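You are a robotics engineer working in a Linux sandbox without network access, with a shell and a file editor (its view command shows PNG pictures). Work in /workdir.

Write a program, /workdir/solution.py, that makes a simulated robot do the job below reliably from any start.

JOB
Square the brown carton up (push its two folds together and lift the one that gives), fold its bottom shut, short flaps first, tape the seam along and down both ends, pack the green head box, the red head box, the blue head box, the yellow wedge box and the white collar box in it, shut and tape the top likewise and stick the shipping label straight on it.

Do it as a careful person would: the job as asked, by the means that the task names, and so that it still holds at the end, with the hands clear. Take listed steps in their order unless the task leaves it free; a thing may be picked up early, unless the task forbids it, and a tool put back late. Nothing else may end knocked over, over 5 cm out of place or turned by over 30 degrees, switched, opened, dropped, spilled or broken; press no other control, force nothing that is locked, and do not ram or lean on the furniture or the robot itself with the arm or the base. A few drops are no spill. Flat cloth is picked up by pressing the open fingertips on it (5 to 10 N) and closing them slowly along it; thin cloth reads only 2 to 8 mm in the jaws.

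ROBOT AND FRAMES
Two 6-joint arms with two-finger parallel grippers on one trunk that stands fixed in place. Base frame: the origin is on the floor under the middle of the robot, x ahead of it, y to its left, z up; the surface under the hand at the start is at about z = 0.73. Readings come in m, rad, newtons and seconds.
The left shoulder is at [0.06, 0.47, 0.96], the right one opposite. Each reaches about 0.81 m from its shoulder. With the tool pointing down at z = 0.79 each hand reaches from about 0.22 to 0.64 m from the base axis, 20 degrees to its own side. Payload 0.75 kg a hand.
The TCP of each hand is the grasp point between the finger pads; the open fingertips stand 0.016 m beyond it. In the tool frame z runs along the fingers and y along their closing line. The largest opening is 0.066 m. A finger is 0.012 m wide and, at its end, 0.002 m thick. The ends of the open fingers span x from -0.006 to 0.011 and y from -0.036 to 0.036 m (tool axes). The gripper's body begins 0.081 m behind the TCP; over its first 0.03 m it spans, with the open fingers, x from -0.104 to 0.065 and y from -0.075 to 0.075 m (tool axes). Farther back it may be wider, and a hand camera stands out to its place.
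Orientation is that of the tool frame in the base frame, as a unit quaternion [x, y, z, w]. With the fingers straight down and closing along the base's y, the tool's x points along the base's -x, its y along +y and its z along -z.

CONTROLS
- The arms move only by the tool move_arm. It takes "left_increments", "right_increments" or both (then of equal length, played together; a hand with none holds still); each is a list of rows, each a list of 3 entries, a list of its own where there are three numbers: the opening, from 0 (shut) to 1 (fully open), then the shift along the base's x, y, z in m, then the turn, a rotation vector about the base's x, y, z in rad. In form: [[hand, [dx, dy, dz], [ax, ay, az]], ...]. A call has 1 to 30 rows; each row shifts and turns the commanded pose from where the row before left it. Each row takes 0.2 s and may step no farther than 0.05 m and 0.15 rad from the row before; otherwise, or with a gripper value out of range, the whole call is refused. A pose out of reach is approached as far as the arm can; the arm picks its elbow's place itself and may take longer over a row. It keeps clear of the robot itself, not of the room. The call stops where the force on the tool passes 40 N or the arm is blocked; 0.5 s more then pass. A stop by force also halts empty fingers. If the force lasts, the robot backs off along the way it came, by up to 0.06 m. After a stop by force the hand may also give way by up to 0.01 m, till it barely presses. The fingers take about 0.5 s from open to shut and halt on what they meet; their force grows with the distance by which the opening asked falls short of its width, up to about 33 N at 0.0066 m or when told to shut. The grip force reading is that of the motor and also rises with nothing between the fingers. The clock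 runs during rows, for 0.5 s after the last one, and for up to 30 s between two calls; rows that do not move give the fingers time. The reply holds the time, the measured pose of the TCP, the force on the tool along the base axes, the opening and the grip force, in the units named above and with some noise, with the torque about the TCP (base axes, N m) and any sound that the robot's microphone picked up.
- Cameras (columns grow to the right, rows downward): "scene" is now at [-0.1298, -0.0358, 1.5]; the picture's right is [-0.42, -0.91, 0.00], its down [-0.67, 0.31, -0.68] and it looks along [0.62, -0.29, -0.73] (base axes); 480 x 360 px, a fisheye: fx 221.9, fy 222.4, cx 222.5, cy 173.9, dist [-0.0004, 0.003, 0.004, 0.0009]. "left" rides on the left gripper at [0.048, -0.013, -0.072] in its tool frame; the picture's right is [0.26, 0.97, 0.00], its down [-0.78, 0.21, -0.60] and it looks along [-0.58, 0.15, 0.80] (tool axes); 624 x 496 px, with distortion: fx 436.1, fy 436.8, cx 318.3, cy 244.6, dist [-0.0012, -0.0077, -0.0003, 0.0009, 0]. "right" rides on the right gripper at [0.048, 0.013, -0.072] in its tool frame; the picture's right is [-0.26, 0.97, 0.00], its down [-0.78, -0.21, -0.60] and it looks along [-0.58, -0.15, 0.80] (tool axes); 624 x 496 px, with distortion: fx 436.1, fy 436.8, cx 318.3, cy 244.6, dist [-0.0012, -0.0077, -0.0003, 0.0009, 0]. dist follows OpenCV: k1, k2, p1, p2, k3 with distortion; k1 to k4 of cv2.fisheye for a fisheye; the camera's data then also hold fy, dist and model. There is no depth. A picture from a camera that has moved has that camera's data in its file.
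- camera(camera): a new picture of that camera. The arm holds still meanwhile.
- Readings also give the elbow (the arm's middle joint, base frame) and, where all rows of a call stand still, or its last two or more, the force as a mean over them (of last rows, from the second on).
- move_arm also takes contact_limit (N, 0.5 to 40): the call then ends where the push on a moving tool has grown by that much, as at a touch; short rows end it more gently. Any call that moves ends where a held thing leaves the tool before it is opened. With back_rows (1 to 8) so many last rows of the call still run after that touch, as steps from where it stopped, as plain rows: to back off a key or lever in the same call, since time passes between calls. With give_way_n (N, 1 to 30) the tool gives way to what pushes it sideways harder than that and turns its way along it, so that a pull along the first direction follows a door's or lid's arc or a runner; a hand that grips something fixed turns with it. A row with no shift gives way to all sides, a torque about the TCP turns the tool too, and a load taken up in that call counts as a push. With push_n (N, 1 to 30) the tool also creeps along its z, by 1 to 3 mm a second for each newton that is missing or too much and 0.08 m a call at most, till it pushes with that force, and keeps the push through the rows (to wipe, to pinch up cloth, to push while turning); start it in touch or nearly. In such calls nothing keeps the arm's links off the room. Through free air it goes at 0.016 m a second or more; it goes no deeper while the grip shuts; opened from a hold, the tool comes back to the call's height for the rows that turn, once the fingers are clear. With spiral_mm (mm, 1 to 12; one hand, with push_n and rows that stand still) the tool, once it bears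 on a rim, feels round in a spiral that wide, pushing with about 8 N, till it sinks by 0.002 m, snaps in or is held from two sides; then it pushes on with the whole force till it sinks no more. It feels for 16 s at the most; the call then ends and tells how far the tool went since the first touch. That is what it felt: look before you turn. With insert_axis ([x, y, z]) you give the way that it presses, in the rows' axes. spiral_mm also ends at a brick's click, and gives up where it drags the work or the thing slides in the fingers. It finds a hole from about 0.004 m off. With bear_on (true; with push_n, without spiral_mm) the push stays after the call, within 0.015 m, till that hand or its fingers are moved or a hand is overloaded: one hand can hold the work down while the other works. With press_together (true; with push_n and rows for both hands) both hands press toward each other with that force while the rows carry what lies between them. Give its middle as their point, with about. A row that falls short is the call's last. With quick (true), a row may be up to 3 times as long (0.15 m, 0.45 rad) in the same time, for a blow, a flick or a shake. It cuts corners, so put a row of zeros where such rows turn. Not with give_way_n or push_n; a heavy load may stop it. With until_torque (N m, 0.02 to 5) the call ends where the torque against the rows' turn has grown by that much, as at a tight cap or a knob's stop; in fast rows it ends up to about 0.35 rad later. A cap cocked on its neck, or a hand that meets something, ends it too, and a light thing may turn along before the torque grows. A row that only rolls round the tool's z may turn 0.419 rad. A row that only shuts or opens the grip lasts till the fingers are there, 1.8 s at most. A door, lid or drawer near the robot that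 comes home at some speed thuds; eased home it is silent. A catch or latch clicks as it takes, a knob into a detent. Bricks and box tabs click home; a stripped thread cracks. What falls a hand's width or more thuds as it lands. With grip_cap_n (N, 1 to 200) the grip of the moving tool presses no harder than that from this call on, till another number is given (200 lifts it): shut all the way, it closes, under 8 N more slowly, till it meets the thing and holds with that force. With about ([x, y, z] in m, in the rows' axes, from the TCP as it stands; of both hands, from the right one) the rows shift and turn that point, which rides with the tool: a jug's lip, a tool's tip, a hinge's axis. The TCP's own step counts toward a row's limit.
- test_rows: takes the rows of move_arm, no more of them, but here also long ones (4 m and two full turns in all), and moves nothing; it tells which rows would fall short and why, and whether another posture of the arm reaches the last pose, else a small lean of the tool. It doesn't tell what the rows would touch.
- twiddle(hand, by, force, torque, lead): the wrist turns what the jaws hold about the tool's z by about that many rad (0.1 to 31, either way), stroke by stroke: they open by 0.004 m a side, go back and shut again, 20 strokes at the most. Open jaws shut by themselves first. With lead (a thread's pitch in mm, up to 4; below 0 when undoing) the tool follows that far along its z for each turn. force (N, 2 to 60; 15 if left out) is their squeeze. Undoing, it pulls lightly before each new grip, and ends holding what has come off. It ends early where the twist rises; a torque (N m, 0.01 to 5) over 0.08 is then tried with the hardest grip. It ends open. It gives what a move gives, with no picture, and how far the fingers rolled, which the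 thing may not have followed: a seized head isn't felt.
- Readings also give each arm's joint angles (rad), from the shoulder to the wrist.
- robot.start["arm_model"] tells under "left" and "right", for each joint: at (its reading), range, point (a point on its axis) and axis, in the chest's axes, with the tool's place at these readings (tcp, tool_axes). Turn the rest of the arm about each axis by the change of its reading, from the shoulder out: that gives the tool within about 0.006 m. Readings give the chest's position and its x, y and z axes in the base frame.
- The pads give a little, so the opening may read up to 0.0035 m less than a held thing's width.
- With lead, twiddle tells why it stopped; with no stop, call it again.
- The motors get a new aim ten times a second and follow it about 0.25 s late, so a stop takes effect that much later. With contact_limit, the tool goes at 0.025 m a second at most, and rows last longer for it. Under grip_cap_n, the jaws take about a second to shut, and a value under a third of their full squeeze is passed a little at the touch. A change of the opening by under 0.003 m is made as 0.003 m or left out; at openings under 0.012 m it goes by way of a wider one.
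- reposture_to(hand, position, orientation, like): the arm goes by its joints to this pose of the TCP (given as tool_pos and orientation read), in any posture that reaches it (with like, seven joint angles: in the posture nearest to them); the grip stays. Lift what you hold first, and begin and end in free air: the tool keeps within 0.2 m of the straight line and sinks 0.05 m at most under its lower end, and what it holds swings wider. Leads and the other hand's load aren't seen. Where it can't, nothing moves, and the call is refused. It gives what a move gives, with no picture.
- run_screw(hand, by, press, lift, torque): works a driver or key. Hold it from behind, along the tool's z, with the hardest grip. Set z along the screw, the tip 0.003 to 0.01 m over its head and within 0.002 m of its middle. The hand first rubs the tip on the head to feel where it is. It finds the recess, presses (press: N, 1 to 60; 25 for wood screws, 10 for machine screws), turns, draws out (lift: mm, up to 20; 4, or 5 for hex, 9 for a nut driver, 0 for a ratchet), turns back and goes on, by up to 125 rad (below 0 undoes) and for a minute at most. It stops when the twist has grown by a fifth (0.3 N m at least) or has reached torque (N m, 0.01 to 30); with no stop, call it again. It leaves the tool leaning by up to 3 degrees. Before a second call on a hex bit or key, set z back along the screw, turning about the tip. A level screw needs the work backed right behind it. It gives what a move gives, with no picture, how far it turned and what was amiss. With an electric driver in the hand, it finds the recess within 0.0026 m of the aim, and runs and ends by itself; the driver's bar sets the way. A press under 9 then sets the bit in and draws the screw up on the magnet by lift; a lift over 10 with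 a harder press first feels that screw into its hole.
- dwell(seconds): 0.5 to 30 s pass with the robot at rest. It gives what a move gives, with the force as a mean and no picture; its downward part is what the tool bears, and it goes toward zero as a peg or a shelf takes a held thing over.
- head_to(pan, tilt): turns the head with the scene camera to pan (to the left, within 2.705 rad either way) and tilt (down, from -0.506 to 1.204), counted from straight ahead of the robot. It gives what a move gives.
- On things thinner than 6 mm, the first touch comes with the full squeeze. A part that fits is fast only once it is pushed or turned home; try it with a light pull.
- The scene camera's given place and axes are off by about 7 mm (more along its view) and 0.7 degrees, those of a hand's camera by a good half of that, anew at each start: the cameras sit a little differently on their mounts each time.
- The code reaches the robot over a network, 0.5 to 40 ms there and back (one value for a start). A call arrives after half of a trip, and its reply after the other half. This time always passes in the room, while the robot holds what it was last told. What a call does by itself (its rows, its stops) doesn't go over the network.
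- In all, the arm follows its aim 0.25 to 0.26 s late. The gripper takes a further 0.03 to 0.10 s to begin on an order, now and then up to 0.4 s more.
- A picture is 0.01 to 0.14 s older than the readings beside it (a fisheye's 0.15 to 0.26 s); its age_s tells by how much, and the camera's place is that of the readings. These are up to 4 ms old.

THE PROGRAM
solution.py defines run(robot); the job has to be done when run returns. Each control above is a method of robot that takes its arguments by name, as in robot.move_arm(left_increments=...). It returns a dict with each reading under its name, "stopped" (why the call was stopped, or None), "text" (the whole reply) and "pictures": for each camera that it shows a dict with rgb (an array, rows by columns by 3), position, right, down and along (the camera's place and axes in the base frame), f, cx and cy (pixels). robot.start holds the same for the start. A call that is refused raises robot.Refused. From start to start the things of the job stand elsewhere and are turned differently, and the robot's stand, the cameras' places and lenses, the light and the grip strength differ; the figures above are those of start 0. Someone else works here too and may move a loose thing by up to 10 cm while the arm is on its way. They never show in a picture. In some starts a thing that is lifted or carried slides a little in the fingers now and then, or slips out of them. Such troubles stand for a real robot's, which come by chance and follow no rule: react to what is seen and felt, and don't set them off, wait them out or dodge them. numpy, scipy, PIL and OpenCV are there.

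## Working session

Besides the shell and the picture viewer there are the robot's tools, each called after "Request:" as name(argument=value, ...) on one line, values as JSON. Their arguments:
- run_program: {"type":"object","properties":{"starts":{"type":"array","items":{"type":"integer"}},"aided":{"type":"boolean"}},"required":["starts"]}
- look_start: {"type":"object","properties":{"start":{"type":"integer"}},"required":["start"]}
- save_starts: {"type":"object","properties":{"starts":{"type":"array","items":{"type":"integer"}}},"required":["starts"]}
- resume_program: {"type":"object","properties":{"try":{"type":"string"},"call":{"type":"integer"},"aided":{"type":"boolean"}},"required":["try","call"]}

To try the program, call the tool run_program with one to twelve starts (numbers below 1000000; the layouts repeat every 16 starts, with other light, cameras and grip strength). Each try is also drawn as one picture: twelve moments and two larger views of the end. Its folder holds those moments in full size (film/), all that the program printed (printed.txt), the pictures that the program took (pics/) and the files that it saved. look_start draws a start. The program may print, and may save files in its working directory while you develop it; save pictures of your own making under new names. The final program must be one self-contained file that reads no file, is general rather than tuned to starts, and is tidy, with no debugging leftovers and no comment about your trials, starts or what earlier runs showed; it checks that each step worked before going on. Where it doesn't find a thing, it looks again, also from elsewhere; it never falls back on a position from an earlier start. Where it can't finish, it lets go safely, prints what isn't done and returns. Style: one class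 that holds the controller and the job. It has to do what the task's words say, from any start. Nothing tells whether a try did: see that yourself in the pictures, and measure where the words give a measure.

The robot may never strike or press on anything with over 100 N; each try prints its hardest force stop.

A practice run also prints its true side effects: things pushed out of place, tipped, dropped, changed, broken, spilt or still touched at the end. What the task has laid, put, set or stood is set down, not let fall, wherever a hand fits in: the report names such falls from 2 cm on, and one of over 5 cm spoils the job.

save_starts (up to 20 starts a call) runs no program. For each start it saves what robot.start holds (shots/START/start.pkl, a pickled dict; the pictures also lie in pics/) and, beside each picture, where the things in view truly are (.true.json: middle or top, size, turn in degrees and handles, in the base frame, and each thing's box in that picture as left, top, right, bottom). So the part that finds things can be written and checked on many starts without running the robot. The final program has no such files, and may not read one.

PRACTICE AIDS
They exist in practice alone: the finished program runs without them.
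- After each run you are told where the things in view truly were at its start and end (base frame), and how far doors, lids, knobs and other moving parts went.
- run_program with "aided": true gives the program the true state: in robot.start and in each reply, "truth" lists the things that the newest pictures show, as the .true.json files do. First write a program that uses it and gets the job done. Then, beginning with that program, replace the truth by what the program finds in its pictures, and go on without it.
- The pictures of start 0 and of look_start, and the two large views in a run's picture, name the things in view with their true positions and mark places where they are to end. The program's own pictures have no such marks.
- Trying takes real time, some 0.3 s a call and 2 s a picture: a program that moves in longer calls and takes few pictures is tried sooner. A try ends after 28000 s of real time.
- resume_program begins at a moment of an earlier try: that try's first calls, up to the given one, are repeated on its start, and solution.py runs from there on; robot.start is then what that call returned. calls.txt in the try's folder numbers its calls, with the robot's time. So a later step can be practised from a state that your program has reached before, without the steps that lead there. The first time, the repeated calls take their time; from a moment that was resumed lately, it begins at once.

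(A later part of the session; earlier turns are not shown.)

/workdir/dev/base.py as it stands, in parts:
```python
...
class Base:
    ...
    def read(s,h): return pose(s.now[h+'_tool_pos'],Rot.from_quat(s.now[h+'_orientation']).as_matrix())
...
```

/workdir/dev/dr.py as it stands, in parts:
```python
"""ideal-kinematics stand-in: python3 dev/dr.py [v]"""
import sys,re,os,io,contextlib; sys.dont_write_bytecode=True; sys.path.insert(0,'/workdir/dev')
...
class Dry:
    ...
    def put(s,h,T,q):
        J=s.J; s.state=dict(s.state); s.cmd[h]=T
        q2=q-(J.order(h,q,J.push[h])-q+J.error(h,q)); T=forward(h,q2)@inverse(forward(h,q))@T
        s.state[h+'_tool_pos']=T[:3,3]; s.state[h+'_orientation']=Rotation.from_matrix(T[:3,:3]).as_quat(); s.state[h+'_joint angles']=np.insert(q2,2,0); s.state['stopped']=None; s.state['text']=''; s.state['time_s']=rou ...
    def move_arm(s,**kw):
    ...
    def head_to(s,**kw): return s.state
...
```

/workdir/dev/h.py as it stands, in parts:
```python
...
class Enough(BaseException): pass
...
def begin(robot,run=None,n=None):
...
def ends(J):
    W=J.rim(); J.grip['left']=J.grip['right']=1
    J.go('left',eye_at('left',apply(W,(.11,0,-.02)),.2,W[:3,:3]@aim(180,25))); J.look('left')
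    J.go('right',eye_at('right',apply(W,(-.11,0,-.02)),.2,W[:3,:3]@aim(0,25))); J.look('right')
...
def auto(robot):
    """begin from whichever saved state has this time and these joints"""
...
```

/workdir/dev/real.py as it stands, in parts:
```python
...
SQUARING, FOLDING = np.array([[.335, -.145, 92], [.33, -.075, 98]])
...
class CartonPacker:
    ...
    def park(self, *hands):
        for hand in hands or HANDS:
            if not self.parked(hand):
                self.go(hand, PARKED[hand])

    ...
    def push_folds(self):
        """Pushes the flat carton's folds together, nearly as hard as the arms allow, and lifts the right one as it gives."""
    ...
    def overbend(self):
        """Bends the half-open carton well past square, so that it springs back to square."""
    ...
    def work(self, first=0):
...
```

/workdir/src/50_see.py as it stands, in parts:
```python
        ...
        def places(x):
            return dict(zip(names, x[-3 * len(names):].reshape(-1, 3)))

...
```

```bash
cd /workdir && cat src/50_see.py src/90_label.py src/85_pack.py; cat dev/h.py
```

```text
    # Seeing.

    def look(self, camera):
        picture = self.robot.camera(camera=camera)['pictures'][camera]
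        zoom = 2 if camera == 'scene' else 1
        view = {'camera': camera, 'model': picture['model'], 'dist': picture['dist'],
                'rgb': cv2.resize(picture['rgb'].astype(np.float32), None, fx=zoom, fy=zoom),
                'focal': np.array([picture['f'], picture['fy']]) * zoom,
                'middle': (np.array([picture['cx'], picture['cy']]) + .5) * zoom - .5,
                'read': pose(picture['position'], np.column_stack([picture[k] for k in ('right', 'down', 'along')]))}
        if camera != 'scene':
            q = self.joints(camera)
            view['read'] = inverse(forward(camera, q)) @ view['read']
            view['joints'] = q + self.error(camera, q) - self.offsets[camera]
        view['pose'] = camera_pose(view, self.offsets.get(camera), self.mounts[camera])
        if camera in self.mats:
            self.classify(view)
        return view

    def classify(self, view):
        """Adds the colours to a view, and the pixels in which the robot itself may be in the way."""
        camera = view['camera']
        view['colours'] = colour_maps(view, self.mats[camera])
        blind = np.zeros(view['rgb'].shape[:2], np.uint8)
        for hand in HANDS:
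            points, radii = arm_balls(hand, self.joints(hand) + self.offsets[hand], hand_balls(self.width(hand)))
            depths = (points - view['pose'][:3, 3]) @ view['pose'][:3, 2]
            for pixel, depth, radius in zip(project(view, view['pose'], points), depths, radii):
                if hand != camera and depth > .05 and np.abs(pixel).max() < 3000:
                    cv2.circle(blind, pixel.astype(int).tolist(), int(view['focal'][0] * (radius + .015) / depth), 1, -1)
        dark, plain = (np.uint8(view['colours'][name] > .5) for name in ('dark', 'plain'))
        if camera == 'scene':
            blind |= cv2.dilate(paint(view, contours(view, view['pose'], [PLINTH], .1)), disc(6))
            blind &= cv2.dilate(cv2.morphologyEx(dark | plain, cv2.MORPH_OPEN, disc(2)), disc(3))
        else:
            blind = cv2.dilate(cv2.morphologyEx(dark, cv2.MORPH_OPEN, disc(6)), disc(2))
        view['blind'] = blind.astype(np.float32)

    def peer(self, hand, point, distance=.25):
        """Takes a hand's camera to where it looks at a point as steeply as it can; returns that view."""
        toward = bearing(point - SHOULDER[hand])
        poses = [eye_at(hand, point, distance, aim(toward + turn, tilt)) for tilt in (-5, 10, 25) for turn in (0, 30, -30)]
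        self.grip[hand] = 1.
        self.go(hand, max(poses, key=lambda frame: min(self.ease(hand, [frame], self.obstacles(), JAW), .15)))
        return self.look(hand)

    def carton_pose(self, place, corner):
        """The carton's middle; its x runs along the long walls to the left."""
        if self.lying:
            return lying_pose(place, corner)
        return flat(place, TABLE + HEIGHT / 2 + (FLAP if self.lower[0] < 45 else .002))

    def rim(self):
        return shifted(self.carton_pose(self.places['carton'], self.corner), UP * HEIGHT / 2)

    def layers(self, name, place):
        """How a thing looks that lies at a place."""
        if name == 'carton':
            parts = carton_parts(self.corner, self.upper, self.lower)
            return [('brown', placed(self.carton_pose(place, self.corner), parts))]
        if name == 'gun':
            return gun_layers(flat(place, TABLE + GUN_HEIGHT))
        return feeder_layers(place) if name == 'label' else box_layers(name, place)

    def outline(self, name, place):
        frame = flat(place)
        parts = [part for _, parts in self.layers(name, place) for part in placed(inverse(frame), parts)]
        return bounds(frame, parts + [GUN_HEAD] * (name == 'gun'))

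    def obstacles(self, *ignored):
        return FURNITURE + [self.outline(name, place) for name, place in self.places.items() if name not in ignored]

    def without_lookalikes(self, view, name):
        confusing = name == 'white' and 'label' in self.places
        return hidden(view, self.layers('label', self.places['label'])[1][1]) if confusing else view

    def spot(self, view, name):
        """Seeks a thing all over the table in one view; returns its place or None."""
        colour, height, inner, outer, middle, headings = SIGNS[name]
        view = self.without_lookalikes(view, name)

        def model(place):
            return self.layers(name, place)

        found = []
        for blob in blobs(view, colour, TABLE + height, inner, outer, 5):
            trials = [np.r_[blob - rz(h)[:2, :2] @ middle, h] for h in headings]
            place = search([view], model, max(trials, key=lambda p: match(view, model(p))), (inner / 2, inner / 2, 15), 3)
            place = fit([view], model, place, (.01, .01, 10))[0]
            found.append((match(view, model(place)), place))
        score, place = max(found, key=lambda item: item[0], default=(0, None))
        return place if score > .5 else None

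    def refind(self, view, name, within=.15):
        """Corrects a thing's place by one view; tells whether the thing was seen."""
        def model(place):
            return self.layers(name, place)

        view = self.without_lookalikes(view, name)
        place = search([view], model, self.places[name], (.012, .012, 9), 3)
        place = fit([view], model, place, (.01, .01, 10))[0]
        score = match(view, model(place))
        other = self.spot(view, name) if score < .9 else None
        if other is not None and np.hypot(*(other - place)[:2]) < within and match(view, model(other)) > score + .03:
            place, score = other, match(view, model(other))
        if score > .55:
            self.places[name] = place
        return score > .55

    def seek(self, name):
        """Looks for a thing with the head, then with each hand, till it is found."""
        for hand, point in [(None, None), ('scene', None), *LOOKOUTS]:
            if hand == 'scene':
                self.park()
            elif hand:
                self.grip[hand] = 1.
                self.go(hand, eye_at(hand, [*point, TABLE], .4, aim(0)))
            view = self.look(hand or 'scene')
            if name in self.places:
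                if self.refind(view, name, within=1):
                    return
            elif (place := self.spot(view, name)) is not None:
                self.places[name] = place
                return
        raise RuntimeError(f'the {TITLES[name]} is not to be seen')

    def see_carton(self, doubt=.015, corner=2., flaps=0., views=None):
        """Measures the carton's place, corner and upper long flaps, given how far each may be from what is expected."""
        def model(x):
            return [('brown', placed(self.carton_pose(x[:3], x[3]), carton_parts(x[3], x[4:], self.lower)))]

        views = views or [self.look('scene')]
        if self.packed:
            others = [CONTENTS] if self.seat is None else placed(self.seat, [slab((.15, .11, .002), UP * HEIGHT / 2)])
            views = [hidden(view, placed(self.carton_pose(self.places['carton'], self.corner), others)) for view in views]
        if self.lower[0] > 45:  # the taped bottom keeps it square
            self.corner, corner = 90., 0.
        spread = np.r_[doubt, doubt, min(doubt * 400, 25), corner, flaps, 0, flaps, 0]
        x = search(views, model, np.r_[self.places['carton'], self.corner, self.upper], spread, 3)
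        x = fit(views, model, x, spread + 1e-3)[0]
        self.places['carton'], self.corner, self.upper = x[:3], x[3], x[4:]
        return match(views[0], model(x))

    def check_carton(self, failure):
        """Measures the standing carton where it should be, and if it is not there, all round."""
        if self.see_carton() < .8:
            self.inspect_carton(failure)

    def inspect_carton(self, failure):
        """Finds the standing carton and how its long flaps stand, with the head and from its left end."""
        if self.see_carton() < .8:
            self.park()
            any(self.see_carton(doubt, corner=6) > .75 for doubt in (.06, .015, .14, .015))
        self.grip['left'] = 1.
        ends = [eye_at('left', self.rim()[:3, 3], .33, self.rim()[:3, :3] @ aim(180 + turn, 28)) for turn in (0, -20, 20, -45, 45)]
        self.go('left', max(ends, key=lambda frame: min(self.ease('left', [frame], self.obstacles(), JAW), .1)))
        views, loose = [self.look('scene'), self.look('left')], not self.taped.any()
        for doubt, flaps in (.05, 45), (.02, 30):
            self.see_carton(doubt, flaps=flaps * loose, views=views)
        if loose:
            self.upper[[0, 2]] = [SPRUNG_BACK if angle > 38 else angle for angle in self.upper[[0, 2]]]
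        require(self.see_carton(.008, views=views) > .75, failure)

    def calibrate(self, views):
        """Fits the joints' offsets, the cameras' mounts and the things' places to the views, all at once."""
        names = [name for name in ('carton', *BOXES) if name in self.places]
        cameras = [*HANDS, 'scene']
        mount = [.004] * 3 + [.007] * 3
        spread = np.r_[np.tile(np.radians([1, 1, 1, 3, 2, 3]), 2), mount, mount, [.007] * 3 + [.012] * 3,
                       np.tile([.0008] * 3 + [.003] * 3, len(views)), np.tile([.03, .03, 15], len(names))]
        start = np.r_[np.zeros(30 + 6 * len(views)), np.concatenate([self.places[name] for name in names])]

        def places(x):
            return dict(zip(names, x[-3 * len(names):].reshape(-1, 3)))

        def model(x):
            return [layer for name, place in places(x).items() for layer in self.layers(name, place)]

        def poses(x):
            rows = x[:30 + 6 * len(views)].reshape(-1, 6)
            return [nudged(camera_pose(view, rows[cameras.index(view['camera'])], rows[2 + cameras.index(view['camera'])]),
                           own * (view['camera'] != 'scene')) for view, own in zip(views, rows[5:])]

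        x, _, counts = fit(views, model, start, spread, (70, 50, 30, 18, 10, 6, 4, 3), poses)
        self.offsets = dict(zip(HANDS, x[:12].reshape(2, 6)))
        self.mounts = dict(zip(cameras, x[12:30].reshape(3, 6)))
        self.places.update(places(x))
        for view, camera in zip(views, poses(x)):
            view['pose'] = camera
        for hand in HANDS:
            self.goal[hand] = self.tool(hand)
        return counts

    # The label. Its x leads away from the loose end, which is pinched with the jaws one above the other.

    @staticmethod
    def pinches(label, yaw, roll, stops):
        """Tool poses for a label's pose; a stop tells how far back and up the pinch is, and how it is pitched."""
        return [label @ tip_at((-.04 - back, -.015 * sin(yaw), up), ry(pitch / cos(yaw)) @ aim(yaw, 90, roll))
                for back, up, pitch in stops]

    def label_ways(self, place, carton):
        """Ways to take the label and to lay it on a flap of the carton, the least oblique first."""
        top, standing = flat(carton, self.rim()[2, 3]), [self.outline('carton', carton)]
        others = self.obstacles('carton', 'label')
        for yaw, hand, pitch, roll in product((0, 10, -10, 20, -20, 30, -30, 40, -40), HANDS[::-1], (14, 20), (90, -90)):
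            taking = self.pinches(flat(place, TABLE + FEEDER[2]), yaw, roll, [(*stop, pitch) for stop in PEELING])
            if self.ease(hand, taking, others + standing, .03, room=.006) > .03:
                for turn, side in product((0, 180), (-1, 1)):
                    seat = pose(Y * side * .034, rz(turn))
                    laying = self.pinches(top @ seat, yaw, roll, LAYING)
                    if self.ease(hand, laying, others + [self.outline('label', place)], .01, room=.006) > .03:
                        yield hand, yaw, roll, taking, seat

    def make_way_for_label(self):
        """Pushes the carton aside if it keeps both hands from the label; returns a way to take that."""
        for _ in range(3):
            carton = self.places['carton']
            trials = [np.r_[apply(flat(carton), -X * shift)[:2], carton[2]] for shift in (0, .09, .12, .14)]
            ends = [apply(flat(trial), [(-LENGTH / 2, y, .03) for y in np.linspace(-WIDTH / 2, WIDTH / 2, 5)]) for trial in trials]
            ways = [next(self.label_ways(self.places['label'], trial), None)
                    if trial is trials[0] or distances(end, self.obstacles('carton')).min() > .015 else None
                    for trial, end in zip(trials, ends)]
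            require(any(ways), 'the label cannot be reached')
            best = min(range(4), key=lambda k: abs(ways[k][1]) + 25 * (k > 0) if ways[k] else 999)
            if best == 0:
                return ways[0]
            self.nudge(trials[best])
        raise RuntimeError('the carton could not be pushed out of the way')

    def see_label(self, seat):
        """How well the label is seen on the carton, and its shift and turn from its seat."""
        def model(x):
            return [('paper', placed(self.rim() @ seat @ flat(x, .002), [slab((*LABEL, .0002))]))]

        view = self.look('scene')
        x = search([view], model, np.zeros(3), (.02, .02, 15), 3)
        x = fit([view], model, x, (.01, .01, 10))[0]
        print('#label', round(match(view, model(x)), 2), (x * (1000, 1000, 1)).round(1))
        return match(view, model(x)), x

    def take_label(self):
        """Peels the label off the feeder and holds it over the carton; returns the hand."""
        for _ in range(4):
            self.park()
            self.seek('label')
            hand = self.make_way_for_label()[0]
            self.park(OTHER[hand])
            self.refind(self.peer(hand, apply(flat(self.places['label']), (-.02, 0, FEEDER[2])), .22), 'label')
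            ways = self.label_ways(self.places['label'], self.places['carton'])
            way = next((way for way in ways if way[0] == hand), None)
            if way is None:
                continue
            _, yaw, roll, (before, pinch, *peeling), seat = way
            print('#way', hand, yaw, roll, seat[1, 3], seat[0, 0])
            self.grip[hand] = .5
            self.go(hand, before, room=.012)
            self.settle(hand)
            self.glide({hand: pinch}, speed=.05)
            self.settle(hand, tries=2)
            self.jaws(hand, 0)
            if not self.move({hand: peeling}, speed=.04):
                self.held[hand] = 'label', yaw, roll, seat
                label = inverse(self.pinches(pose(), yaw, roll, [(0, 0, 0)])[0])
                self.load[hand] = np.array([[*apply(label, (x, y, -.006 - .2 * (x + .02))), .028]
                                            for x in (-.02, .03) for y in (-.02, .02)])
                self.go(hand, self.pinches(self.rim() @ seat, yaw, roll, LAYING)[0], room=.015)
                if match(self.look('scene'), self.layers('label', self.places['label'])[:1]) < .35:
                    return hand
            self.let_go(hand, JAW)
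        raise RuntimeError('the label could not be taken')

    def lay_label(self):
        """Lays the label on a top flap, and again if it is seen to lie askew."""
        hand = next((hand for hand in HANDS if self.held[hand]), None) or self.take_label()
        _, yaw, roll, seat = self.held[hand]
        aimed = self.rim() @ seat
        for attempt in range(3):
            above, *down, out = self.pinches(aimed, yaw, roll, LAYING)
            self.glide({hand: above})
            self.settle(hand, within=.003, tries=2)
            self.glide({hand: down}, speed=.04)
            REP('laid')
            score, off = self.see_label(seat)
            if score < .5 or attempt == 2 or np.linalg.norm(off / (.02, .008, 3)) < 1:
                break
            self.glide({hand: down[::-1] + [above]}, speed=.04)
            aimed = aimed @ inverse(flat(off, 0))
        self.glide({hand: shifted(down[-1], -UP * .007)}, speed=.03)
        self.let_go(hand, .008)
        self.seat = seat
        self.glide({hand: [shifted(blend(down[-1], out, .6), -UP * .007), out, shifted(out, UP * .06)]}, speed=.04)

    def stick_label(self):
        if self.seat is None:
            self.lay_label()
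        MARK('label laid')
        score, off = self.see_label(self.seat)
        require(score > .5, 'the label does not lie on the carton')
        label, hand = self.rim() @ self.seat @ flat(off, 0), 'right'

        def fingers(x, up=.001):
            return tip_at(apply(label, (x, 0, up)), aim(self.places['carton'][2], 10))

        self.park('left')
        self.grip[hand] = .04 / JAW
        for end in (.05, -.05):
            self.go(hand, fingers(0, .02))
            self.settle(hand, within=.003, tries=1)
            self.touch(hand, fingers(0), doubt=.012)
            self.glide({hand: self.goal[hand]}, push_n=7, wait=4)
            REP('pressed')
            self.glide({hand: shifted(self.goal[hand], label[:3, 0] * end)}, speed=.025, push_n=7, wait=2)
            REP('smoothed')
            self.lift_off(hand)
        self.park()
        self.see_carton(doubt=.006)
        score, off = self.see_label(self.seat)
        require(score > .5 and abs(off[2]) < 8, 'the label does not lie straight on the carton')

    # Packing.

    def stowing(self, hand, name):
        """The poses by which a hand takes a box down into the carton."""
        _, lane, lean, under = LANES[name]
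        rim, side = self.rim(), np.sign(lean)
        edge = side * BOXES[name][1] / 2
        end = (rim @ pose((HAND_LANE, lane - edge, under + .005 - HEIGHT), rx(lean))
               @ pose((0, edge, GRIP_HEIGHTS[name]), aim(90 + 90 * SIDE[hand], PACKING_TILT)))

        def over(height, tilt):
            return shifted(end, UP * (TABLE + height - end[2, 3]) - rim[:3, 1] * side * .015) @ turned(ry(-tilt))

        return [over(.205, 12), over(.13, 4), over(.08 + under, 0), shifted(end, UP * .012), end]

    def see_packed(self, hand, name):
        """Tells whether a box lies in the carton."""
        def model(place):
            return box_layers(name, place, TABLE + .007 + under)

        left, lane, _, under = LANES[name]
        middle = apply(self.rim(), (left, lane, under + .035 - HEIGHT))
        self.grip[hand] = 1.
        self.go(hand, eye_at(hand, middle, .29, self.rim()[:3, :3] @ aim(90 + 90 * SIDE[hand], -5)), room=.015)
        view, place = self.look(hand), np.r_[middle[:2], self.places['carton'][2]]
        place = search([view], model, place, (.025, .025, 20))
        print('#packed', name, round(match(view, model(place)), 2), (apply(inverse(self.rim()), [*place[:2], 0])[:2] * 1000).round())
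        return match(view, model(place)) > .35

    def pack(self, name):
        if name in self.packed:
            return
        for attempt in range(4):
            hand = self.pick(name, lambda place: self.packing_grips(name, place))
            if hand:
                break
            require(attempt < 3 and self.free_up(name), f'the {TITLES[name]} cannot be reached')
        above, *entry, end = self.stowing(hand, name)
        self.go(hand, above, room=.015)
        self.settle(hand, within=.003, tries=2)
        self.glide({hand: entry}, speed=.1)
        self.settle(hand, tries=2)
        REP('low')
        self.glide({hand: shifted(end, -UP * .002)}, speed=.04)
        self.let_go(hand, BOXES[name][1] + .008)
        REP('open')
        self.glide({hand: [shifted(end, UP * .04), entry[0], above]}, speed=.1)
        require(self.see_packed(hand, name), f'the {TITLES[name]} is not to be seen in the carton')
        self.packed.append(name)
"""development harness for the real program"""
import pickle, os, time, glob, traceback, numpy as np, cv2
import warnings; warnings.filterwarnings("ignore")
import real; from real import *
import harness
from harness import load
np.set_printoptions(precision=3,suppress=True,linewidth=200)
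NAMES={'green':'green head box','red':'red head box','blue':'blue head box','yellow':'yellow wedge box','white':'white collar box','label':'shipping label','carton':'brown carton','gun':'red tape gun'}
f=lambda v,k=1000:' '.join(f'{x*k:.0f}' for x in v)
LIMIT=1500
class Enough(BaseException): pass
class Rec(harness.Rec):
    def __getattr__(s,name):
        if name=='Refused': return s.r.Refused
        fn=getattr(s.r,name)
        def call(**kw):
            r=fn(**kw); s.n+=1
            if r.get('time_s',0)>LIMIT: print('FAILED time limit'); raise Enough()
            if 'truth' in r: s.truth=r['truth']
            pickle.dump((s.n,name,kw,r),s.f); s.f.flush()
            if r.get('stopped') and 'contact_limit' not in kw: print(f'   [{s.n}] stopped:',r['stopped'][:110])
            for k in r:
                if 'out of reach' in k: print(f'   [{s.n}]',k[:10],'SHORT',str(r[k])[:90])
            if r.get('heard'): print(f'   [{s.n}] heard',r['heard'])
            return r
        return call
def true_place(R,k):
    t=R.T().get(NAMES[k])
    if t and k=='carton': print('   ',tcarton(R,R.J))
    if t: return np.r_[(t['handles'][0] if k=='gun' else t['centre'])[:2],t['yaw']+{'carton':180,'label':90}.get(k,0)]
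def err(R,J,k):
    t=true_place(R,k); p=J.places.get(k)
    return '?' if t is None or p is None else f'{(p[0]-t[0])*1000:.0f},{(p[1]-t[1])*1000:.0f},{wrap(p[2]-t[2],180 if k in BOXES else 360):.0f}'
def tcarton(R,J):
    try: C,sh,fl=harness.true_carton(R)
    except Exception: return 'true?'
    x=C[:3,0]*np.sign(C[1,0]); hd=np.degrees(np.arctan2(x[1],x[0])); E=J.carton_pose(J.places['carton'],J.corner)
    up='b' if C[2,2]<0 else 't'; sh=90 if sh is None else sh
    tilt=np.degrees(np.arccos(min(1,np.abs(C[2,:3]).max())))
    return f"true({f(C[:3,3])} h{hd:.0f} c{sh:.0f} t{tilt:.0f}) {up}[{' '.join(f'{fl[w+up]:.0f}' if w+up in fl else '?' for w in ('brfl' if (C[:3,1]@rz(hd)[:,1])<0 else 'frbl'))}] err({f(E[:3,3]-C[:3,3])} h{J.places['carton'][2]-hd:.0f}) est c{J.corner:.0f} [{f(J.upper,1)}]"
def show(view,layers,gain=1.3):
    im=np.clip(view['rgb'][...,::-1]*gain,0,255).astype(np.uint8).copy(); im[view['blind']>0]//=2; im[...,2][view['blind']>0]+=50
    for c,parts in layers:
        for poly,*_ in contours(view,view['pose'],parts,.02): cv2.polylines(im,[np.round(np.clip(poly,-9000,9000)*16).astype(np.int32)],True,(0,255,0),1,shift=4)
    return im
DRY=False
def begin(robot,run=None,n=None):
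    R=Rec(robot); R.J=J=CartonPacker(R); t0=time.time()
    if run:
        p=sorted(glob.glob(f'/workdir/runs/{run}*/state_{n}.pkl'),key=len)[0]; J.__dict__.update(pickle.load(open(p,'rb'))); R.n=n
        if np.ndim(J.taped)==0: J.taped=np.full(6,bool(J.taped))
    def mark(name=''):
        pickle.dump({k:v for k,v in J.__dict__.items() if k!='robot' and not callable(v)},open(f'state_{R.n}.pkl','wb')); print(f'== {name} @{R.n} t={J.reply.get("time_s")} real={time.time()-t0:.0f}')
    def rep(tag='',hands=HANDS):
        print(R.n,tag,*[f"{h[0].upper()}({f(apply(J.tool(h),TIP))}) e({f(-J.miss(h)[:3])}) F({f(J.reply[h+'_wrist_force'],1)}) w{J.width(h)*1000:.0f}" for h in hands],'|',gunrep(R,J) if len(J.load['right'])>9 else tcarton(R,J))
    see=J.see_carton
    def see_carton(*a,**k):
        m=see(*a,**k); print(R.n,'see',f'{m:.2f}',tcarton(R,J)); return m
    J.see_carton=see_carton
    seeg=J.see_gun
    def see_gun(*a):
        m=seeg(*a); print(R.n,'see gun',gunrep(R,J),'in hand',f(difference(GUN_GRIP,inverse(J.in_hand))[:3]),f(difference(GUN_GRIP,inverse(J.in_hand))[3:],57.3)); return m
    J.see_gun=see_gun
    ref=J.refind
    def refind(view,name,**k):
        ok=ref(view,name,**k)
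        if view['camera']!='scene' or not ok or name=='carton': print(R.n,'refind',name,view['camera'],ok,f(J.places[name][:2]),round(J.places[name][2]),'err',err(R,J,name))
        return ok
    J.refind=refind
    if DRY:
        robot.bind(J); J.see_gun=J.see_carton=lambda *a,**k:1.; J.look=lambda c:None; J.refind=lambda v,n,**k:True
        def touch(hand,expected,*a,**k): J.glide({hand:expected}); return 0.
        J.touch=touch
    real.REP=rep; real.MARK=mark; real.TRACE=lambda e:print('   at',R.n,[f'{f.name}:{f.lineno}' for f in traceback.extract_tb(e.__traceback__)][1:])
    return R,J,mark,rep
def gunrep(R,J):
    try: G=harness.true_gun(R,J.tool('right')@J.in_hand)
    except Exception: G=None
    if G is None: return 'gun?'
    W=J.rim()
    try: C=harness.true_carton(R)[0]; x=C[:3,0]*np.sign(C[1,0]); W=pose(C[:3,3]+UP*.048,rz(bearing(x)))
    except Exception: pass
    E=J.tool('right')@J.in_hand; g=inverse(W)@G
    return f"roller({f(apply(g,ROLLER))}) psi{np.degrees(np.arctan2(g[0,0],-g[2,0])):.0f} ax({f(g[:3,2],100)}) est-true({f(W[:3,:3].T@(apply(E,ROLLER)-apply(G,ROLLER)))}) held({f((inverse(G)@J.tool('right'))[:3,3])} a{f(difference(turned(aim(0)),inverse(G)@J.tool('right'))[3:],57.3)})"
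def boxes(R,J):
    for k in BOXES:
        t=R.T().get(NAMES[k])
        if t and t['centre'][0]<.42 and abs(t['centre'][1]+.075)<.12: print('    ',k,f(apply(inverse(J.rim()),t['centre'])),round(wrap(t['yaw']-J.places['carton'][2],180)),t['tilt'])
def ends(J):
    W=J.rim(); J.grip['left']=J.grip['right']=1
    J.go('left',eye_at('left',apply(W,(.11,0,-.02)),.2,W[:3,:3]@aim(180,25))); J.look('left')
    J.go('right',eye_at('right',apply(W,(-.11,0,-.02)),.2,W[:3,:3]@aim(0,25))); J.look('right')
_plan=real.plan
def plan_(start,goal,gap,room):
    a,b=gap(start),gap(goal)
    if min(a,b)<-.003: print('#gap',f'{a*1e3:.0f} {b*1e3:.0f}',[f'{f.name}:{f.lineno}' for f in traceback.extract_stack() if 'real' in f.filename][-3:-1])
    return _plan(start,goal,gap,room)
real.plan=plan_
def auto(robot):
    """begin from whichever saved state has this time and these joints"""
    import re
    t=robot.start['time_s']
    if not t: return begin(robot)
    for p in sorted(glob.glob('/workdir/runs/*/printed.txt'))[::-1]:
        for n,tt in re.findall(r'^==.*@(\d+) t=([\d.]+)',open(p).read(),re.M):
            if abs(float(tt)-t)<3:
                s=pickle.load(open(os.path.dirname(p)+f'/state_{n}.pkl','rb'))
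                if all(np.abs(np.array(s['reply'][h+'_joint angles'])-robot.start[h+'_joint angles']).max()<.004 for h in HANDS):
                    print('from',p,n); return begin(robot,os.path.basename(os.path.dirname(p)),int(n))
```

```bash
cd /workdir && cat src/60_boxes.py src/70_square.py; sed -n 200,268p src/30_vis.py
```

```text
    # Finding everything.

    def parked(self, hand):
        return np.linalg.norm(difference(self.goal[hand], PARKED[hand])) < .02

    def park(self, *hands):
        for hand in hands or HANDS:
            if not self.parked(hand):
                self.go(hand, PARKED[hand])

    def survey(self):
        """Finds the things, and learns from them how the arms and the cameras truly stand."""
        self.park()
        self.reply = self.robot.head_to(**HEAD)
        taken = [(self.look('scene'), self.reply)]
        for hand, (middle, directions) in SURVEY.items():
            for direction in directions:
                self.go(hand, eye_at(hand, [*middle, TABLE], .36, aim(*direction)))
                taken.append((self.look(hand), self.reply))
            self.park(hand)
        views, latest = [view for view, _ in taken], self.reply
        for camera in (*HANDS, 'scene'):
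            self.mats[camera] = mat_colour([view for view in views if view['camera'] == camera])
        for view, self.reply in taken:
            self.classify(view)
        self.reply = latest
        for name in ('carton', *BOXES):
            place = next((place for view in views if (place := self.spot(view, name)) is not None), None)
            if place is not None:
                self.places[name] = place
        require('carton' in self.places, 'the carton is not to be seen')
        require(np.median(self.calibrate(views)) > 60, 'the cameras do not agree on where the things are')
        self.headroom = .04
        view = self.look('scene')
        for name in TITLES:
            if name in self.places and self.refind(view, name):
                continue
            self.places[name] = self.spot(view, name)
            if self.places[name] is None:
                del self.places[name]
                self.seek(name)

    # The small boxes. A grip is the tool's pose in the axes of a box, from the middle of its underside.

    @staticmethod
    def approach(hand, place, grip, lean=0):
        """The poses from which a hand looks at a box, comes down on it and grips it."""
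        grasp = flat(place) @ pose(UP * (.015 + .0003 * abs(lean)), rx(lean)) @ pose(-UP * .015) @ grip
        return [eye_at(hand, apply(flat(place), UP * .015), .2, grasp[:3, :3]), shifted(grasp, UP * .045), grasp]

    def grips(self, name, place, obstacles, shapes, least=0.):
        """The ways to take a box by its long sides, the best first; a shape is a hand, tilt, lean, shift and height."""
        found = []
        for toward, (hand, tilt, lean, shift, height) in product((0, 180), shapes):
            grip = turned(rz(toward)) @ pose((shift, 0, height), aim(0, tilt))
            ease = self.ease(hand, self.approach(hand, place, grip, lean), obstacles, BOXES[name][1] + .022)
            if ease > least:
                flaws = abs(tilt - PACKING_TILT) / 500 + abs(lean) / 70 + abs(shift) * 4 + .15 * (hand == 'right')
                found.append((flaws - min(ease, .2), hand, grip, lean))
        return [way[1:] for way in sorted(found, key=lambda way: way[0])]

    def packing_grips(self, name, place, least=0.):
        shapes = [(hand, PACKING_TILT, 0, s * (LANES[name][0] - HAND_LANE), GRIP_HEIGHTS[name]) for hand, s in SIDE.items()]
        return self.grips(name, place, [*self.obstacles(name, 'carton'), OPEN_CARTON], shapes, least)

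    def pick(self, name, choose):
        """Takes a box up from the table by the first of the ways that choose(place) gives; returns the hand or None."""
        length, width, height = BOXES[name]
        for _ in range(6):
            expected = self.places[name]
            way = next(iter(choose(expected)), None)
            if way is None:
                return None
            hand, grip, lean = way
            self.park(OTHER[hand])
            self.grip[hand] = 1.
            self.go(hand, self.approach(hand, expected, grip, lean)[0])
            if not self.refind(self.look(hand), name):
                self.seek(name)
                continue
            place = self.places[name]
            place[2] = expected[2] + wrap(place[2] - expected[2], 180)
            if np.linalg.norm(place[:2] - expected[:2]) > .015 or abs(place[2] - expected[2]) > 12:
                continue
            _, above, grasp = self.approach(hand, place, grip, lean)
            self.grip[hand] = min((width + .024) / JAW, 1.)
            self.glide({hand: above})
            self.settle(hand, tries=2)
            if not self.move({hand: grasp}, speed=.08):
                self.settle(hand, tries=3)
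                self.jaws(hand, 0)
                if abs(self.width(hand) - width) < .006:
                    self.held[hand] = name, grip, self.places.pop(name)
                    self.weight[hand] = (apply(inverse(grip), UP * height / 2), BOX_WEIGHTS[name])
                    self.load[hand] = np.array([[*apply(inverse(grip), (x, 0, height / 2)), .025]
                                                for x in (.015 - length / 2, 0, length / 2 - .015)])
                    self.glide({hand: shifted(grasp, UP * .055)}, speed=.1)
                    return hand
                self.jaws(hand, width + .024)
            self.glide({hand: above})
        raise RuntimeError(f'the {TITLES[name]} could not be picked up')

    def let_go(self, hand, opening):
        self.held[hand], self.weight[hand], self.load[hand] = None, (TIP, 0.), np.zeros((0, 4))
        self.jaws(hand, opening)

    def in_the_way(self, name):
        length, width, _ = BOXES[name]
        edge = [(x * length, y * width, 0) for x in (-.5, 0, .5) for y in (-.5, .5)]
        return distances(apply(flat(self.places[name]), edge), WORK_AREA).min() < 0

    def free_places(self, name, place):
        """The places where a box would be clear of everything, the nearest first."""
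        length, width, _ = BOXES[name]
        spares = np.mgrid[.23:.6:.025, -.49:.49:.025, -180:180:30].reshape(3, -1).T
        along = np.column_stack([np.cos(np.radians(spares[:, 2])), np.sin(np.radians(spares[:, 2])), 0 * spares[:, 2]])
        spines = [spares * [1, 1, 0] + UP * (TABLE + .005) + along * (length - width) * k for k in (-.5, 0, .5)]
        spares = spares[np.all([(distances(points, self.obstacles(name)) > .055) & (distances(points, WORK_AREA) > .035)
                                for points in spines], axis=0)]
        return spares[np.argsort(np.hypot(*(spares - place)[:, :2].T) + np.abs(wrap(spares[:, 2] - place[2])) / 3000)]

    def spare_place(self, name, spares, hand, grip):
        """The first of the places where a hand can set a box down so that it can be packed from there."""
        others = self.obstacles(name)
        for spare in spares[np.linalg.norm(spares[:, :2] - SHOULDER[hand][:2], axis=1) < .7]:
            if (self.ease(hand, self.approach(hand, spare, grip), others, BOXES[name][1] + .022) > .1
                    and self.packing_grips(name, spare, .1)):
                return spare
        return None

    def ways_aside(self, name, place):
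        spares = self.free_places(name, place)
        shapes = product(HANDS, (20, 0, 30, 40, 50, -15, -30), (0, -10, 10, -20, 20), (0, -.018), [.026])
        ways = self.grips(name, place, self.obstacles(name, self.lying and 'carton'), shapes)[:20]
        return (way for way in ways if self.spare_place(name, spares, *way[:2]) is not None)

    def review(self):
        """Looks whether the boxes still lie where they did."""
        view = self.look('scene')
        for name in BOXES:
            if name in self.places:
                self.refind(view, name)

    def set_down(self, hand):
        """Sets the box in a hand on a free place, or else back where it came from."""
        name, grip, place = self.held[hand]
        self.review()
        spare = self.spare_place(name, self.free_places(name, place), hand, grip)
        spare = place if spare is None else spare
        down = flat(spare) @ grip
        self.go(hand, shifted(down, UP * .055), room=.012)
        self.glide({hand: shifted(down, UP * .012)}, speed=.1)
        self.settle(hand, within=.004, tries=1)
        self.glide({hand: shifted(down, -UP * .002)}, speed=.04)
        self.let_go(hand, BOXES[name][1] + .024)
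        self.places[name] = spare
        self.glide({hand: shifted(down, UP * .06)})

    def set_aside(self, name):
        """Moves a box to a better place; tells whether there was a way to."""
        hand = self.pick(name, lambda place: self.ways_aside(name, place))
        if hand:
            self.set_down(hand)
        return bool(hand)

    def free_up(self, name):
        """Moves a box to a better place, or else the nearest box that can be moved."""
        lying = [other for other in BOXES if other in self.places]
        lying.sort(key=lambda other: np.linalg.norm((self.places[other] - self.places[name])[:2]))
        return any(self.set_aside(other) for other in lying[:3])

    def clear_work_area(self):
        for _ in range(4):
            for name in sorted(BOXES, key=lambda name: -self.places[name][1]):
                if self.in_the_way(name):
                    self.free_up(name)
            self.park()
            self.review()
            if not any(map(self.in_the_way, BOXES)):
                return
        raise RuntimeError('the work area could not be cleared')

    # Squaring the carton.

    @staticmethod
    def dragging(hand, point, start, end):
        """The path of a fingertip that stays on one point of the flat carton."""
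        path = []
        for share in np.linspace(0, 1, 5):
            spot = apply(flat(start + share * (end - start)), point)
            reach = (spot - SHOULDER[hand])[:2]
            tilt = np.interp(np.linalg.norm(reach), (.3, .55), (-10, 11))
            path.append(tip_at(spot, aim(bearing(reach), tilt, bearing(reach))))
        return path

    def drag(self, points, start, end):
        paths = {hand: self.dragging(hand, point, start, end) for hand, point in points.items()}
        for hand in paths:
            self.grip[hand] = 0.
            self.go(hand, shifted(paths[hand][0], UP * .06), room=.02)
        self.glide({hand: path[0] for hand, path in paths.items()}, speed=.06)
        if not self.move({hand: self.goal[hand] for hand in paths}, wait=8, push_n=11):
            self.move({hand: path[1:] for hand, path in paths.items()}, speed=.04, push_n=11)
        REP('dragged')
        self.glide({hand: shifted(self.goal[hand], UP * .07) for hand in paths}, speed=.1)
        self.places['carton'] = end

    def pulls(self, start):
        """Pulls of the right hand on the flat carton's left end, each with its cost and where the carton trails to."""
        ring = [(x, y, .005) for x in np.linspace(-.26, .11, 14) for y in (-.124, .124)]
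        ring += [(x, y, .005) for x in (-.26, .11) for y in np.linspace(-.1, .1, 8)]
        others = self.obstacles('carton')
        for side, way, length in product((-.1, 0, .1), range(45, 181, 15), (.04, .08, .12)):
            point, step = np.array([.09, side, .011]), rz(way) @ X * length
            heading = start[2] + 1300 * abs(side) * np.cross(rz(start[2]) @ unit(point + X * .075), step)[2]
            end = np.r_[(apply(flat(start), point) + step - rz(heading) @ point)[:2], heading]
            swept = np.vstack([apply(flat(start + share * (end - start)), ring) for share in (.25, .5, .75, 1)])
            room = min(distances(swept, others[1:]).min(), swept[:, 0].min() - .135, .015)
            if self.ease('right', self.dragging('right', point, start, end), others) > 0:
                yield np.linalg.norm((end - SQUARING) * (1, 1, .004)) - 10 * room, point, end

    def lay_out_carton(self):
        """Drags the flat carton to where both hands can square it."""
        for _ in range(8):
            self.seek('carton')
            place = self.places['carton']
            place[2] = 90 + wrap(place[2] - 90)
            if np.linalg.norm((place - SQUARING) / (.012, .015, 4)) < 1.2:
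                return
            points = [point for point in ((.09, side, .011) for side in (.06, .03, 0, -.03))
                      if self.ease('left', self.dragging('left', point, place, SQUARING)) > 0]
            if points:
                self.drag({'left': points[0], 'right': (-.12, 0, .015)}, place, SQUARING)
            else:
                pulls = sorted(self.pulls(place), key=lambda pull: pull[0])
                require(pulls, 'the flat carton cannot be reached')
                _, point, end = pulls[0]
                self.drag({'right': point}, place, end)
                self.park('right')
        raise RuntimeError('the flat carton could not be laid out')

    def backstop(self, tilt, out=0., lift=0.):
        """The left fingertip on the table before the left fold."""
        return flat(self.places['carton']) @ tip_at((LENGTH / 2 + .004 + out, 0, lift), aim(180, tilt, -90))

    def set_backstop(self, tilt):
        """Presses the left fingertip on the table and slides it up to the fold; returns the table's height as felt."""
        self.grip['left'] = 0.
        self.go('left', self.backstop(tilt, .025, .06))
        self.glide({'left': self.backstop(tilt, .017, .014)}, speed=.1)
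        floor = -self.touch('left', self.backstop(tilt, .017)) - .003
        self.glide({'left': [self.backstop(tilt, out, floor) for out in (.017, .003)]}, speed=.04, push={'left': -UP * 5})
        return floor

    def push_folds(self):
        """Pushes the flat carton's folds together, nearly as hard as the arms allow, and lifts the right one as it gives."""
        base, scale = flat(self.places['carton']), 1.

        def finger(corner, lift, out=0.):
            point = (-LENGTH / 2 - WIDTH * cos(corner) - .004 - out, 0, WIDTH * (sin(corner) - sin(2)) + lift)
            return base @ tip_at(point, aim(0, np.interp(corner, (10, 32), (17, 25)), 90))

        floor = self.set_backstop(31)
        self.grip['right'] = 0.
        self.go('right', finger(2, .06, .012))
        self.glide({'right': finger(2, .014, .01)}, speed=.1)
        level = .004 - self.touch('right', finger(2, 0, .01))
        self.glide({'right': finger(2, level, .01)})
        self.settle('right', within=.0015, tries=2)
        REP('ready')
        for corner, force in PUSHES:
            # The left tip yields a little, or it would ride up over the fold.
            pushes = {'left': -base[:3, 0] * max(force * scale - 8, 0) - UP * 4, 'right': base[:3, 0] * force * scale}
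            if self.move({'left': self.backstop(31 if corner < 48 else 48, 0, floor),
                          'right': finger(corner, level - .00008 * corner)}, speed=.04, turn=.3, push=pushes):
                break
            if corner == 2:
                felt = max(np.linalg.norm(self.reply[hand + '_wrist_force']) for hand in HANDS)
                scale = np.clip(scale * (34 - 1.3 * (26 - force)) / felt, .8, 1.3) if force > 10 else 1.
            REP(f'{corner} {force} {scale:.2f}')
        else:
            self.glide({'right': [finger(corner, level) for corner in (70, 55, 40)]}, speed=.06)
        self.glide({'left': [self.backstop(48, .02, .01), self.backstop(48, .06, .07)],
                    'right': [shifted(self.goal['right'], step - base[:3, 0] * .05) for step in (0, UP * .08)]}, speed=.08)
        self.corner = 30.

    def overbend(self):
        """Bends the half-open carton well past square, so that it springs back to square."""
        base = flat(self.places['carton'])
        along = base[:3, 0]

        def fork(corner, lift=0., out=0.):
            """One finger behind the right fold, and the other's tip on the upper wall."""
            x = JAW - out - LENGTH / 2 - WIDTH * cos(corner) - BOARD * sin(corner)
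            return base @ tip_at((x, 0, 2 * BOARD + WIDTH * sin(corner) + lift), aim(0, 13, 90), TIP + Y * JAW / 2)

        floor = self.set_backstop(48)
        self.grip['right'], self.contact['right'] = 1., TIP - Y * JAW / 2 - UP * .01
        self.go('right', fork(self.corner, .05, .02))
        self.glide({'right': fork(self.corner, .003, .018)}, speed=.08)
        self.settle('right', within=.003, tries=1)
        for corner in (self.corner, *np.linspace(self.corner, 95, 5)[1:]):
            self.glide({'left': self.backstop(48, -.006, floor), 'right': fork(corner, .002)},
                       speed=.05, push={'left': -UP * 5, 'right': along * 8})
            REP(round(corner))
        self.glide({'right': fork(97)}, speed=.04, push={'right': along * 4 - UP * 10})
        self.glide({'left': [self.backstop(48, .05, .01), self.backstop(48, .12, .1)]})
        REP('left gone')
        self.move({'right': [fork(corner) for corner in range(100, 136, 5)]}, speed=.05,
                  push={'right': along * 3 - UP * 8})
        REP('135')
        self.move({'right': fork(137)}, push={'right': along * 9 - UP * 21}, wait=5)
        REP('max')
        self.glide({'right': [fork(corner, .002) for corner in range(135, 89, -5)] + [fork(90, .05, .01)]}, speed=.06)
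        self.contact['right'], self.corner = TIP, 84.
        self.glide({'right': fork(90, .07, .14)})

    def square(self):
        for _ in range(6):
            if self.corner < 12:
                self.corner = 2.
                self.lay_out_carton()
                MARK('laid')
                self.push_folds()
            else:
                self.overbend()
            self.see_carton(doubt=.008, corner=30)
            MARK('opened')
            if abs(self.corner - 90) < 12:
                return
        raise RuntimeError('the carton could not be squared')
    top = sample(view['colours'][colour] * (1 - view['blind']), pixels).reshape(grid.shape[:2])
    radius = np.hypot(*np.mgrid[-outer - .016:outer + .018:.004, -outer - .016:outer + .018:.004])
    core, ring = radius < inner, np.abs(radius - outer - .008) < .008
    score = cv2.filter2D(top, -1, core / core.sum() - ring / ring.sum())
    for _ in range(count):
        best = np.unravel_index(score.argmax(), score.shape)
        if score[best] < .2:
            return
        yield grid[best][:2]
        score[np.linalg.norm(grid - grid[best], axis=2) < outer] = 0


def camera_pose(view, offsets, mount):
    frame = view['read']
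    if 'joints' in view:
        frame = forward(view['camera'], view['joints'] + offsets) @ frame
    return nudged(frame, mount)


def require(condition, failure):
    if not condition:
        raise RuntimeError(failure)


PLINTH = slab((.27, 1.3, .1), (.04, 0, .78))
BODY = [region((-1, -.6, 0), (.175, .6, .83)), region((-1, -.2, 0), (-.03, .2, 1.7))]
BODY_ROOM = .012  # the robot refuses to be sent closer to its own body
FURNITURE = [*BODY, bounds(pose((.63, -.42, TABLE), ry(17)), [slab((.2, .58, .28), (.1, 0, .14))])]  # with the leaflet
GUN_HEAD = slab((.07, .07, .058), (.213, -.015, GUN_HEIGHT))
# By what a thing is first told: a colour, its height, the radii of a disc within it and of one round it, the
# disc's middle in the thing's axes, and the headings to try.
SIGNS = {'carton': ('brown', .008, .11, .22, (-.075, 0), range(45, 136, 9)),
         'gun': ('red', .055, .03, .042, ROLL[:2], range(-180, 180, 10)),
         'label': ('paper', FEEDER[2], .03, .07, (0, 0), range(-80, 81, 10)),
         **{name: (name, .016, .02, .06, (0, 0), range(0, 180, 12)) for name in BOXES}}
TITLES = {'carton': 'carton', 'gun': 'tape gun', 'label': 'label', **{name: name + ' box' for name in BOXES}}

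# Where the work is done.
HEAD = {'pan': -.4, 'tilt': 1.}
PARKED = {'left': pose((.3, .55, 1.05), aim(0)), 'right': pose((.22, -.7, 1.05), aim(-50))}
SURVEY = {'right': ((.37, -.2), [(-30, 15, 60), (60, 45, -150), (90, 45, 120), (-60, 45, -150), (-180, 30, 90)]),
          'left': ((.38, .03), [(-180, 15, -60), (-120, 45, -120), (30, 45, 150), (-30, 30, -90), (-90, 45, 150)])}
LOOKOUTS = [('left', (.45, .25)), ('left', (.45, 0)), ('right', (.5, -.25)), ('right', (.5, -.55))]
WORK_AREA = [region((.1, -.46, 0), (x, y, 1)) for x, y in ((.335, .19), (.385, .15), (.43, .115), (.475, .04))]
SQUARING, FOLDING = np.array([[.335, -.145, 92], [.33, -.075, 98]])
TAPING, PACKING = np.array([[.297, -.23, 103], [.297, -.075, 92]])
OPEN_CARTON = bounds(flat(PACKING), [slab((LENGTH, .28, .16), UP * .08)])
GUN_GRIP, GUN_SWING = pose((.054, 0, -.003), aim(0, 10)), 28
GUN_HELD = inverse(pose((.049, 0, -.005), aim(0, 37.5)))  # swung in the fingers till it rests on the hand's camera
GUN_BALLS = np.array([[x, 0, 0, .016] for x in (-.055, -.03, 0, .03, .06)]
                     + [[*(ROLL + rz(a) @ (.03, 0, z)), .027] for a in range(0, 360, 60) for z in (-.008, .008)]
                     + [[.2, -.02, z, .022] for z in (-.015, .015)] + [[*ROLLER[:2], z, .014] for z in (-.018, 0, .018)])
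GUN_REST = np.array([.33, -.65, 0])
# Where the left fingertips hold the carton down for the tape, and the directions from which they may do so.
ON_BOTH_FLAPS = .07, 0, [(180, 45), (180, 50), (180, 40)]
ON_FAR_FLAP = .09, -.05, [(136, 68, 0), (139, 65, 0), (142, 66, -15), (145, 62, -40)]
BRACING = (-3, 20, 45, 90), (0, 5.5, 6, 0)  # a flap's angle, and the force that then keeps the empty carton in place
PACKING_TILT = 20
GRIP_HEIGHTS = {'green': .022, 'red': .022, 'blue': .031, 'yellow': .022, 'white': .022}
# Where each box goes: how far to the left and from the seam, how it leans as it is let down, and how high it lies.
LANES = {'green': (.018, .052, 20, 0), 'red': (.018, -.0505, -20, 0), 'blue': (.018, 0, 0, 0),
         'yellow': (.025, .047, 17, .028), 'white': (.025, -.044, -15, .031)}
HAND_LANE = .01  # how far to the left the fingers go down
CONTENTS = slab((.14, .135, .07), (.018, 0, -.008))
PEELING = ((.045, .002), (0, -.002), (.002, .01), (.009, .025), (.021, .045), (.04, .065), (.05, .095))
LAYING = ((-.024, .1, 18), (-.022, .06, 18), (-.009, .035, 20), (-.001, .012, 24), (.06, .012, 25))
# The flat carton's corner as it opens, and the force on its folds.
PUSHES = ((2, 8), (2, 16), (2, 22), (2.5, 26), (3.5, 26), (6, 26), (10, 22), (15, 18), (22, 15), (32, 12), (45, 10),
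          (50, 9), (65, 8), (85, 7))
```

```bash
cd /workdir && python3 - <<'E'
import re
s=open('dev/dr.py').read()
s=s.replace("s.state['stopped']=None;","s.state[h+'_wrist_force']=-J.push[h]; s.state['stopped']=None;")
open('dev/dr.py','w').write(s)
E
python3 dev/dr.py v | grep -v "^[0-9]* .*L(" | cut -c1-200 | tail -50
```

```text
   [327] heard rip
   [328] heard rip
   [329] heard rip
   [330] heard rip
#took [True, True, True, True, True, True] [True, True, True] False
   [331] heard rip
   [332] heard rip
   [333] heard rip
   [334] heard rip
   [335] heard rip
   [336] heard rip
   [337] heard rip
   [338] heard rip
== step 13 taping the top @338 t=629 real=9
   [339] heard rip
   [340] heard rip
#way right 0 -90 -0.034 1.0
#gap 77 -14 ['lay_label:1898', 'take_label:1880']
   [341] heard rip
   [342] heard rip
   [343] heard rip
   [344] heard rip
   [345] heard rip
   [346] heard rip
   [347] heard rip
   [348] heard rip
   [349] heard rip
   [350] heard rip
   [351] heard rip
== label laid @351 t=667 real=9
   [352] heard rip
   [353] heard rip
   [354] heard rip
   [355] heard rip
   [356] heard rip
   [357] heard rip
   [358] heard rip
   [359] heard rip
   [360] heard rip
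   [361] heard rip
   [362] heard rip
   [363] heard rip
   [364] heard rip
   [365] heard rip
== step 14 sticking the label on @365 t=695 real=9
#gun [0. 0. 0.] 0
== step 15 putting the tape gun back @365 t=695 real=9
The carton is packed, taped and labelled.

tight work:2069/attempt:2053/tape_top:1995/seal:1962/tape:1749 left 0.08 [  49.   65.   52.   72.   64. -108.]
```

```bash
cd /workdir && python3 - <<'E'
s=open('dev/h.py').read()
s=s.replace("real={time.time()-t0:.0f}')\n","real={time.time()-t0:.0f}')\n        if name.startswith(f'step {STOP} '): raise Enough()\n",1)
s=s.replace("LIMIT=1500","LIMIT=1500; STOP=99")
open('dev/h.py','w').write(s)
E
cat > dev/x.py <<'E'
from h import *
import h
def run(robot):
    if 'Dry' in str(robot):
        R,J,mark,rep=begin(robot,'090_start0',53); J.see_packed=lambda *a:True; J.see_label=lambda s:(1,np.zeros(3)); real.match=lambda *a:0
        J.places['carton']=SQUARING.copy(); J.push_folds(); J.overbend(); J.corner=90; J.work(3); return
    h.STOP=5
    R,J,mark,rep=auto(robot)
    try: J.work(3 if R.n else 0)
    except Enough: pass
    ends(J); J.park(); R.head_to(pan=2.5,tilt=-.4)
E
cat solution.py; cat t.sh f.sh g.sh; ls runs | tail -15; grep "==" runs/096_start17/printed.txt | head -12; grep Trouble runs/096_start17/printed.txt
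```

```text
import sys; sys.dont_write_bytecode=True; sys.path.insert(0,'/workdir/dev')
def run(robot):
    import shutil,traceback; shutil.copy('/workdir/dev/x.py','x.py')
    import x
    try: x.run(robot)
    except BaseException as e: print('FAILED',repr(e)[:300],[f'{f.name}:{f.lineno}' for f in traceback.extract_tb(e.__traceback__)][1:])
    finally: print(' '*2600+'.')
#!/bin/bash
# t.sh RUN : troubles of each start of a run
for d in $(ls -d /workdir/runs/$1*); do echo "## $(basename $d) $(grep -E '^== step' $d/printed.txt | tail -1 | cut -c4-70) opened:$(grep -c '^== opened' $d/printed.txt)"
grep -h -E '^Trouble|^   at|#took|^FAILED|^The cart' $d/printed.txt | sed -E "s/a move was cut short //; s/\(the readings.*//; s/; the commanded.*//; s/, 'require:[0-9]*'//; s/, 'glide:[0-9]*'//; s/'//g; s/Trouble with /! /; s/True/1/g; s/False/0/g; s/, /,/g; s/the force on the tool passed its limit/force/; s/out of reach,approached as far as the arm can/SHORT/" | awk '/^   at/{print p $0; p=""; next} /^!/{p=$0; next} {print}' | sed 's/  */ /g' | cut -c1-${W:-190} | uniq | head -${N:-6}; done
#!/bin/bash
# f.sh RUN from to : short lines between call numbers
grep -v '^          ' $(ls -d /workdir/runs/$1* | head -1)/printed.txt | awk -v a=$2 -v b=$3 '{n=$1; gsub(/[\[\]]/,"",n); if (n+0>0) cur=n+0; if (cur>=a && cur<=b) print}' | sed -E "s/ w[0-9]+//g; s/'left'/L/; s/'right'/R/; s/ err\(.*est/ est/; s/: //g; s/  +/ /g" | grep -v '^#gap' | cut -c1-${W:-170}
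#!/bin/bash
# g.sh RUN from to : gun lines between call numbers
grep -v '^          ' $(ls -d /workdir/runs/$1* | head -1)/printed.txt | awk -v a=$2 -v b=$3 '{n=$1; gsub(/[\[\]]/,"",n); if (n+0>0) cur=n+0; if (cur>=a && cur<=b) print}' | sed 's/L([^R]*R([^)]*) //; s/heard //; s/^ *\[[0-9]*\]/    /' | cut -c1-200 | awk '/^    /{s=s $0; next}{print $0 s; s=""}' | sed 's/  */ /g; s/(-0\./(-./; s/(0\./(./; s/, 0\./ ./; s/, -0\./ -./'
093_start46
094_start16
095_start16
096_start16
096_start17
096_start18
096_start19
096_start20
096_start21
096_start24
096_start25
096_start26
096_start27
096_start28
096_start29
== step 0 finding the things @29 t=65.1 real=101
== step 1 laying the things out @89 t=158.9 real=218
== laid @90 t=158.9 real=220
== opened @116 t=195.4 real=267
== opened @136 t=227.3 real=308
== step 2 squaring the carton @136 t=227.3 real=308
== step 3 standing it on its top @146 t=246.8 real=334
Trouble with folding the bottom shut: a move was cut short (stopped in row 1 (left hand): the arm was blocked (hand on something outside); the commanded pose is now the measured one)
Trouble with folding the bottom shut: a move was cut short (stopped in row 1 (left hand): the arm was blocked (hand on something outside); the commanded pose is now the measured one)
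Trouble with folding the bottom shut: a move was cut short (stopped in row 1 (right hand): the arm was blocked (hand on something outside); the commanded pose is now the measured one)
Trouble with folding the bottom shut: a move was cut short (stopped in row 1 (right hand): the arm was blocked (hand on something outside); the commanded pose is now the measured one)
Trouble with folding the bottom shut: a move was cut short (stopped in row 1 (right hand): the arm was blocked (hand on something outside); the commanded pose is now the measured one)
```

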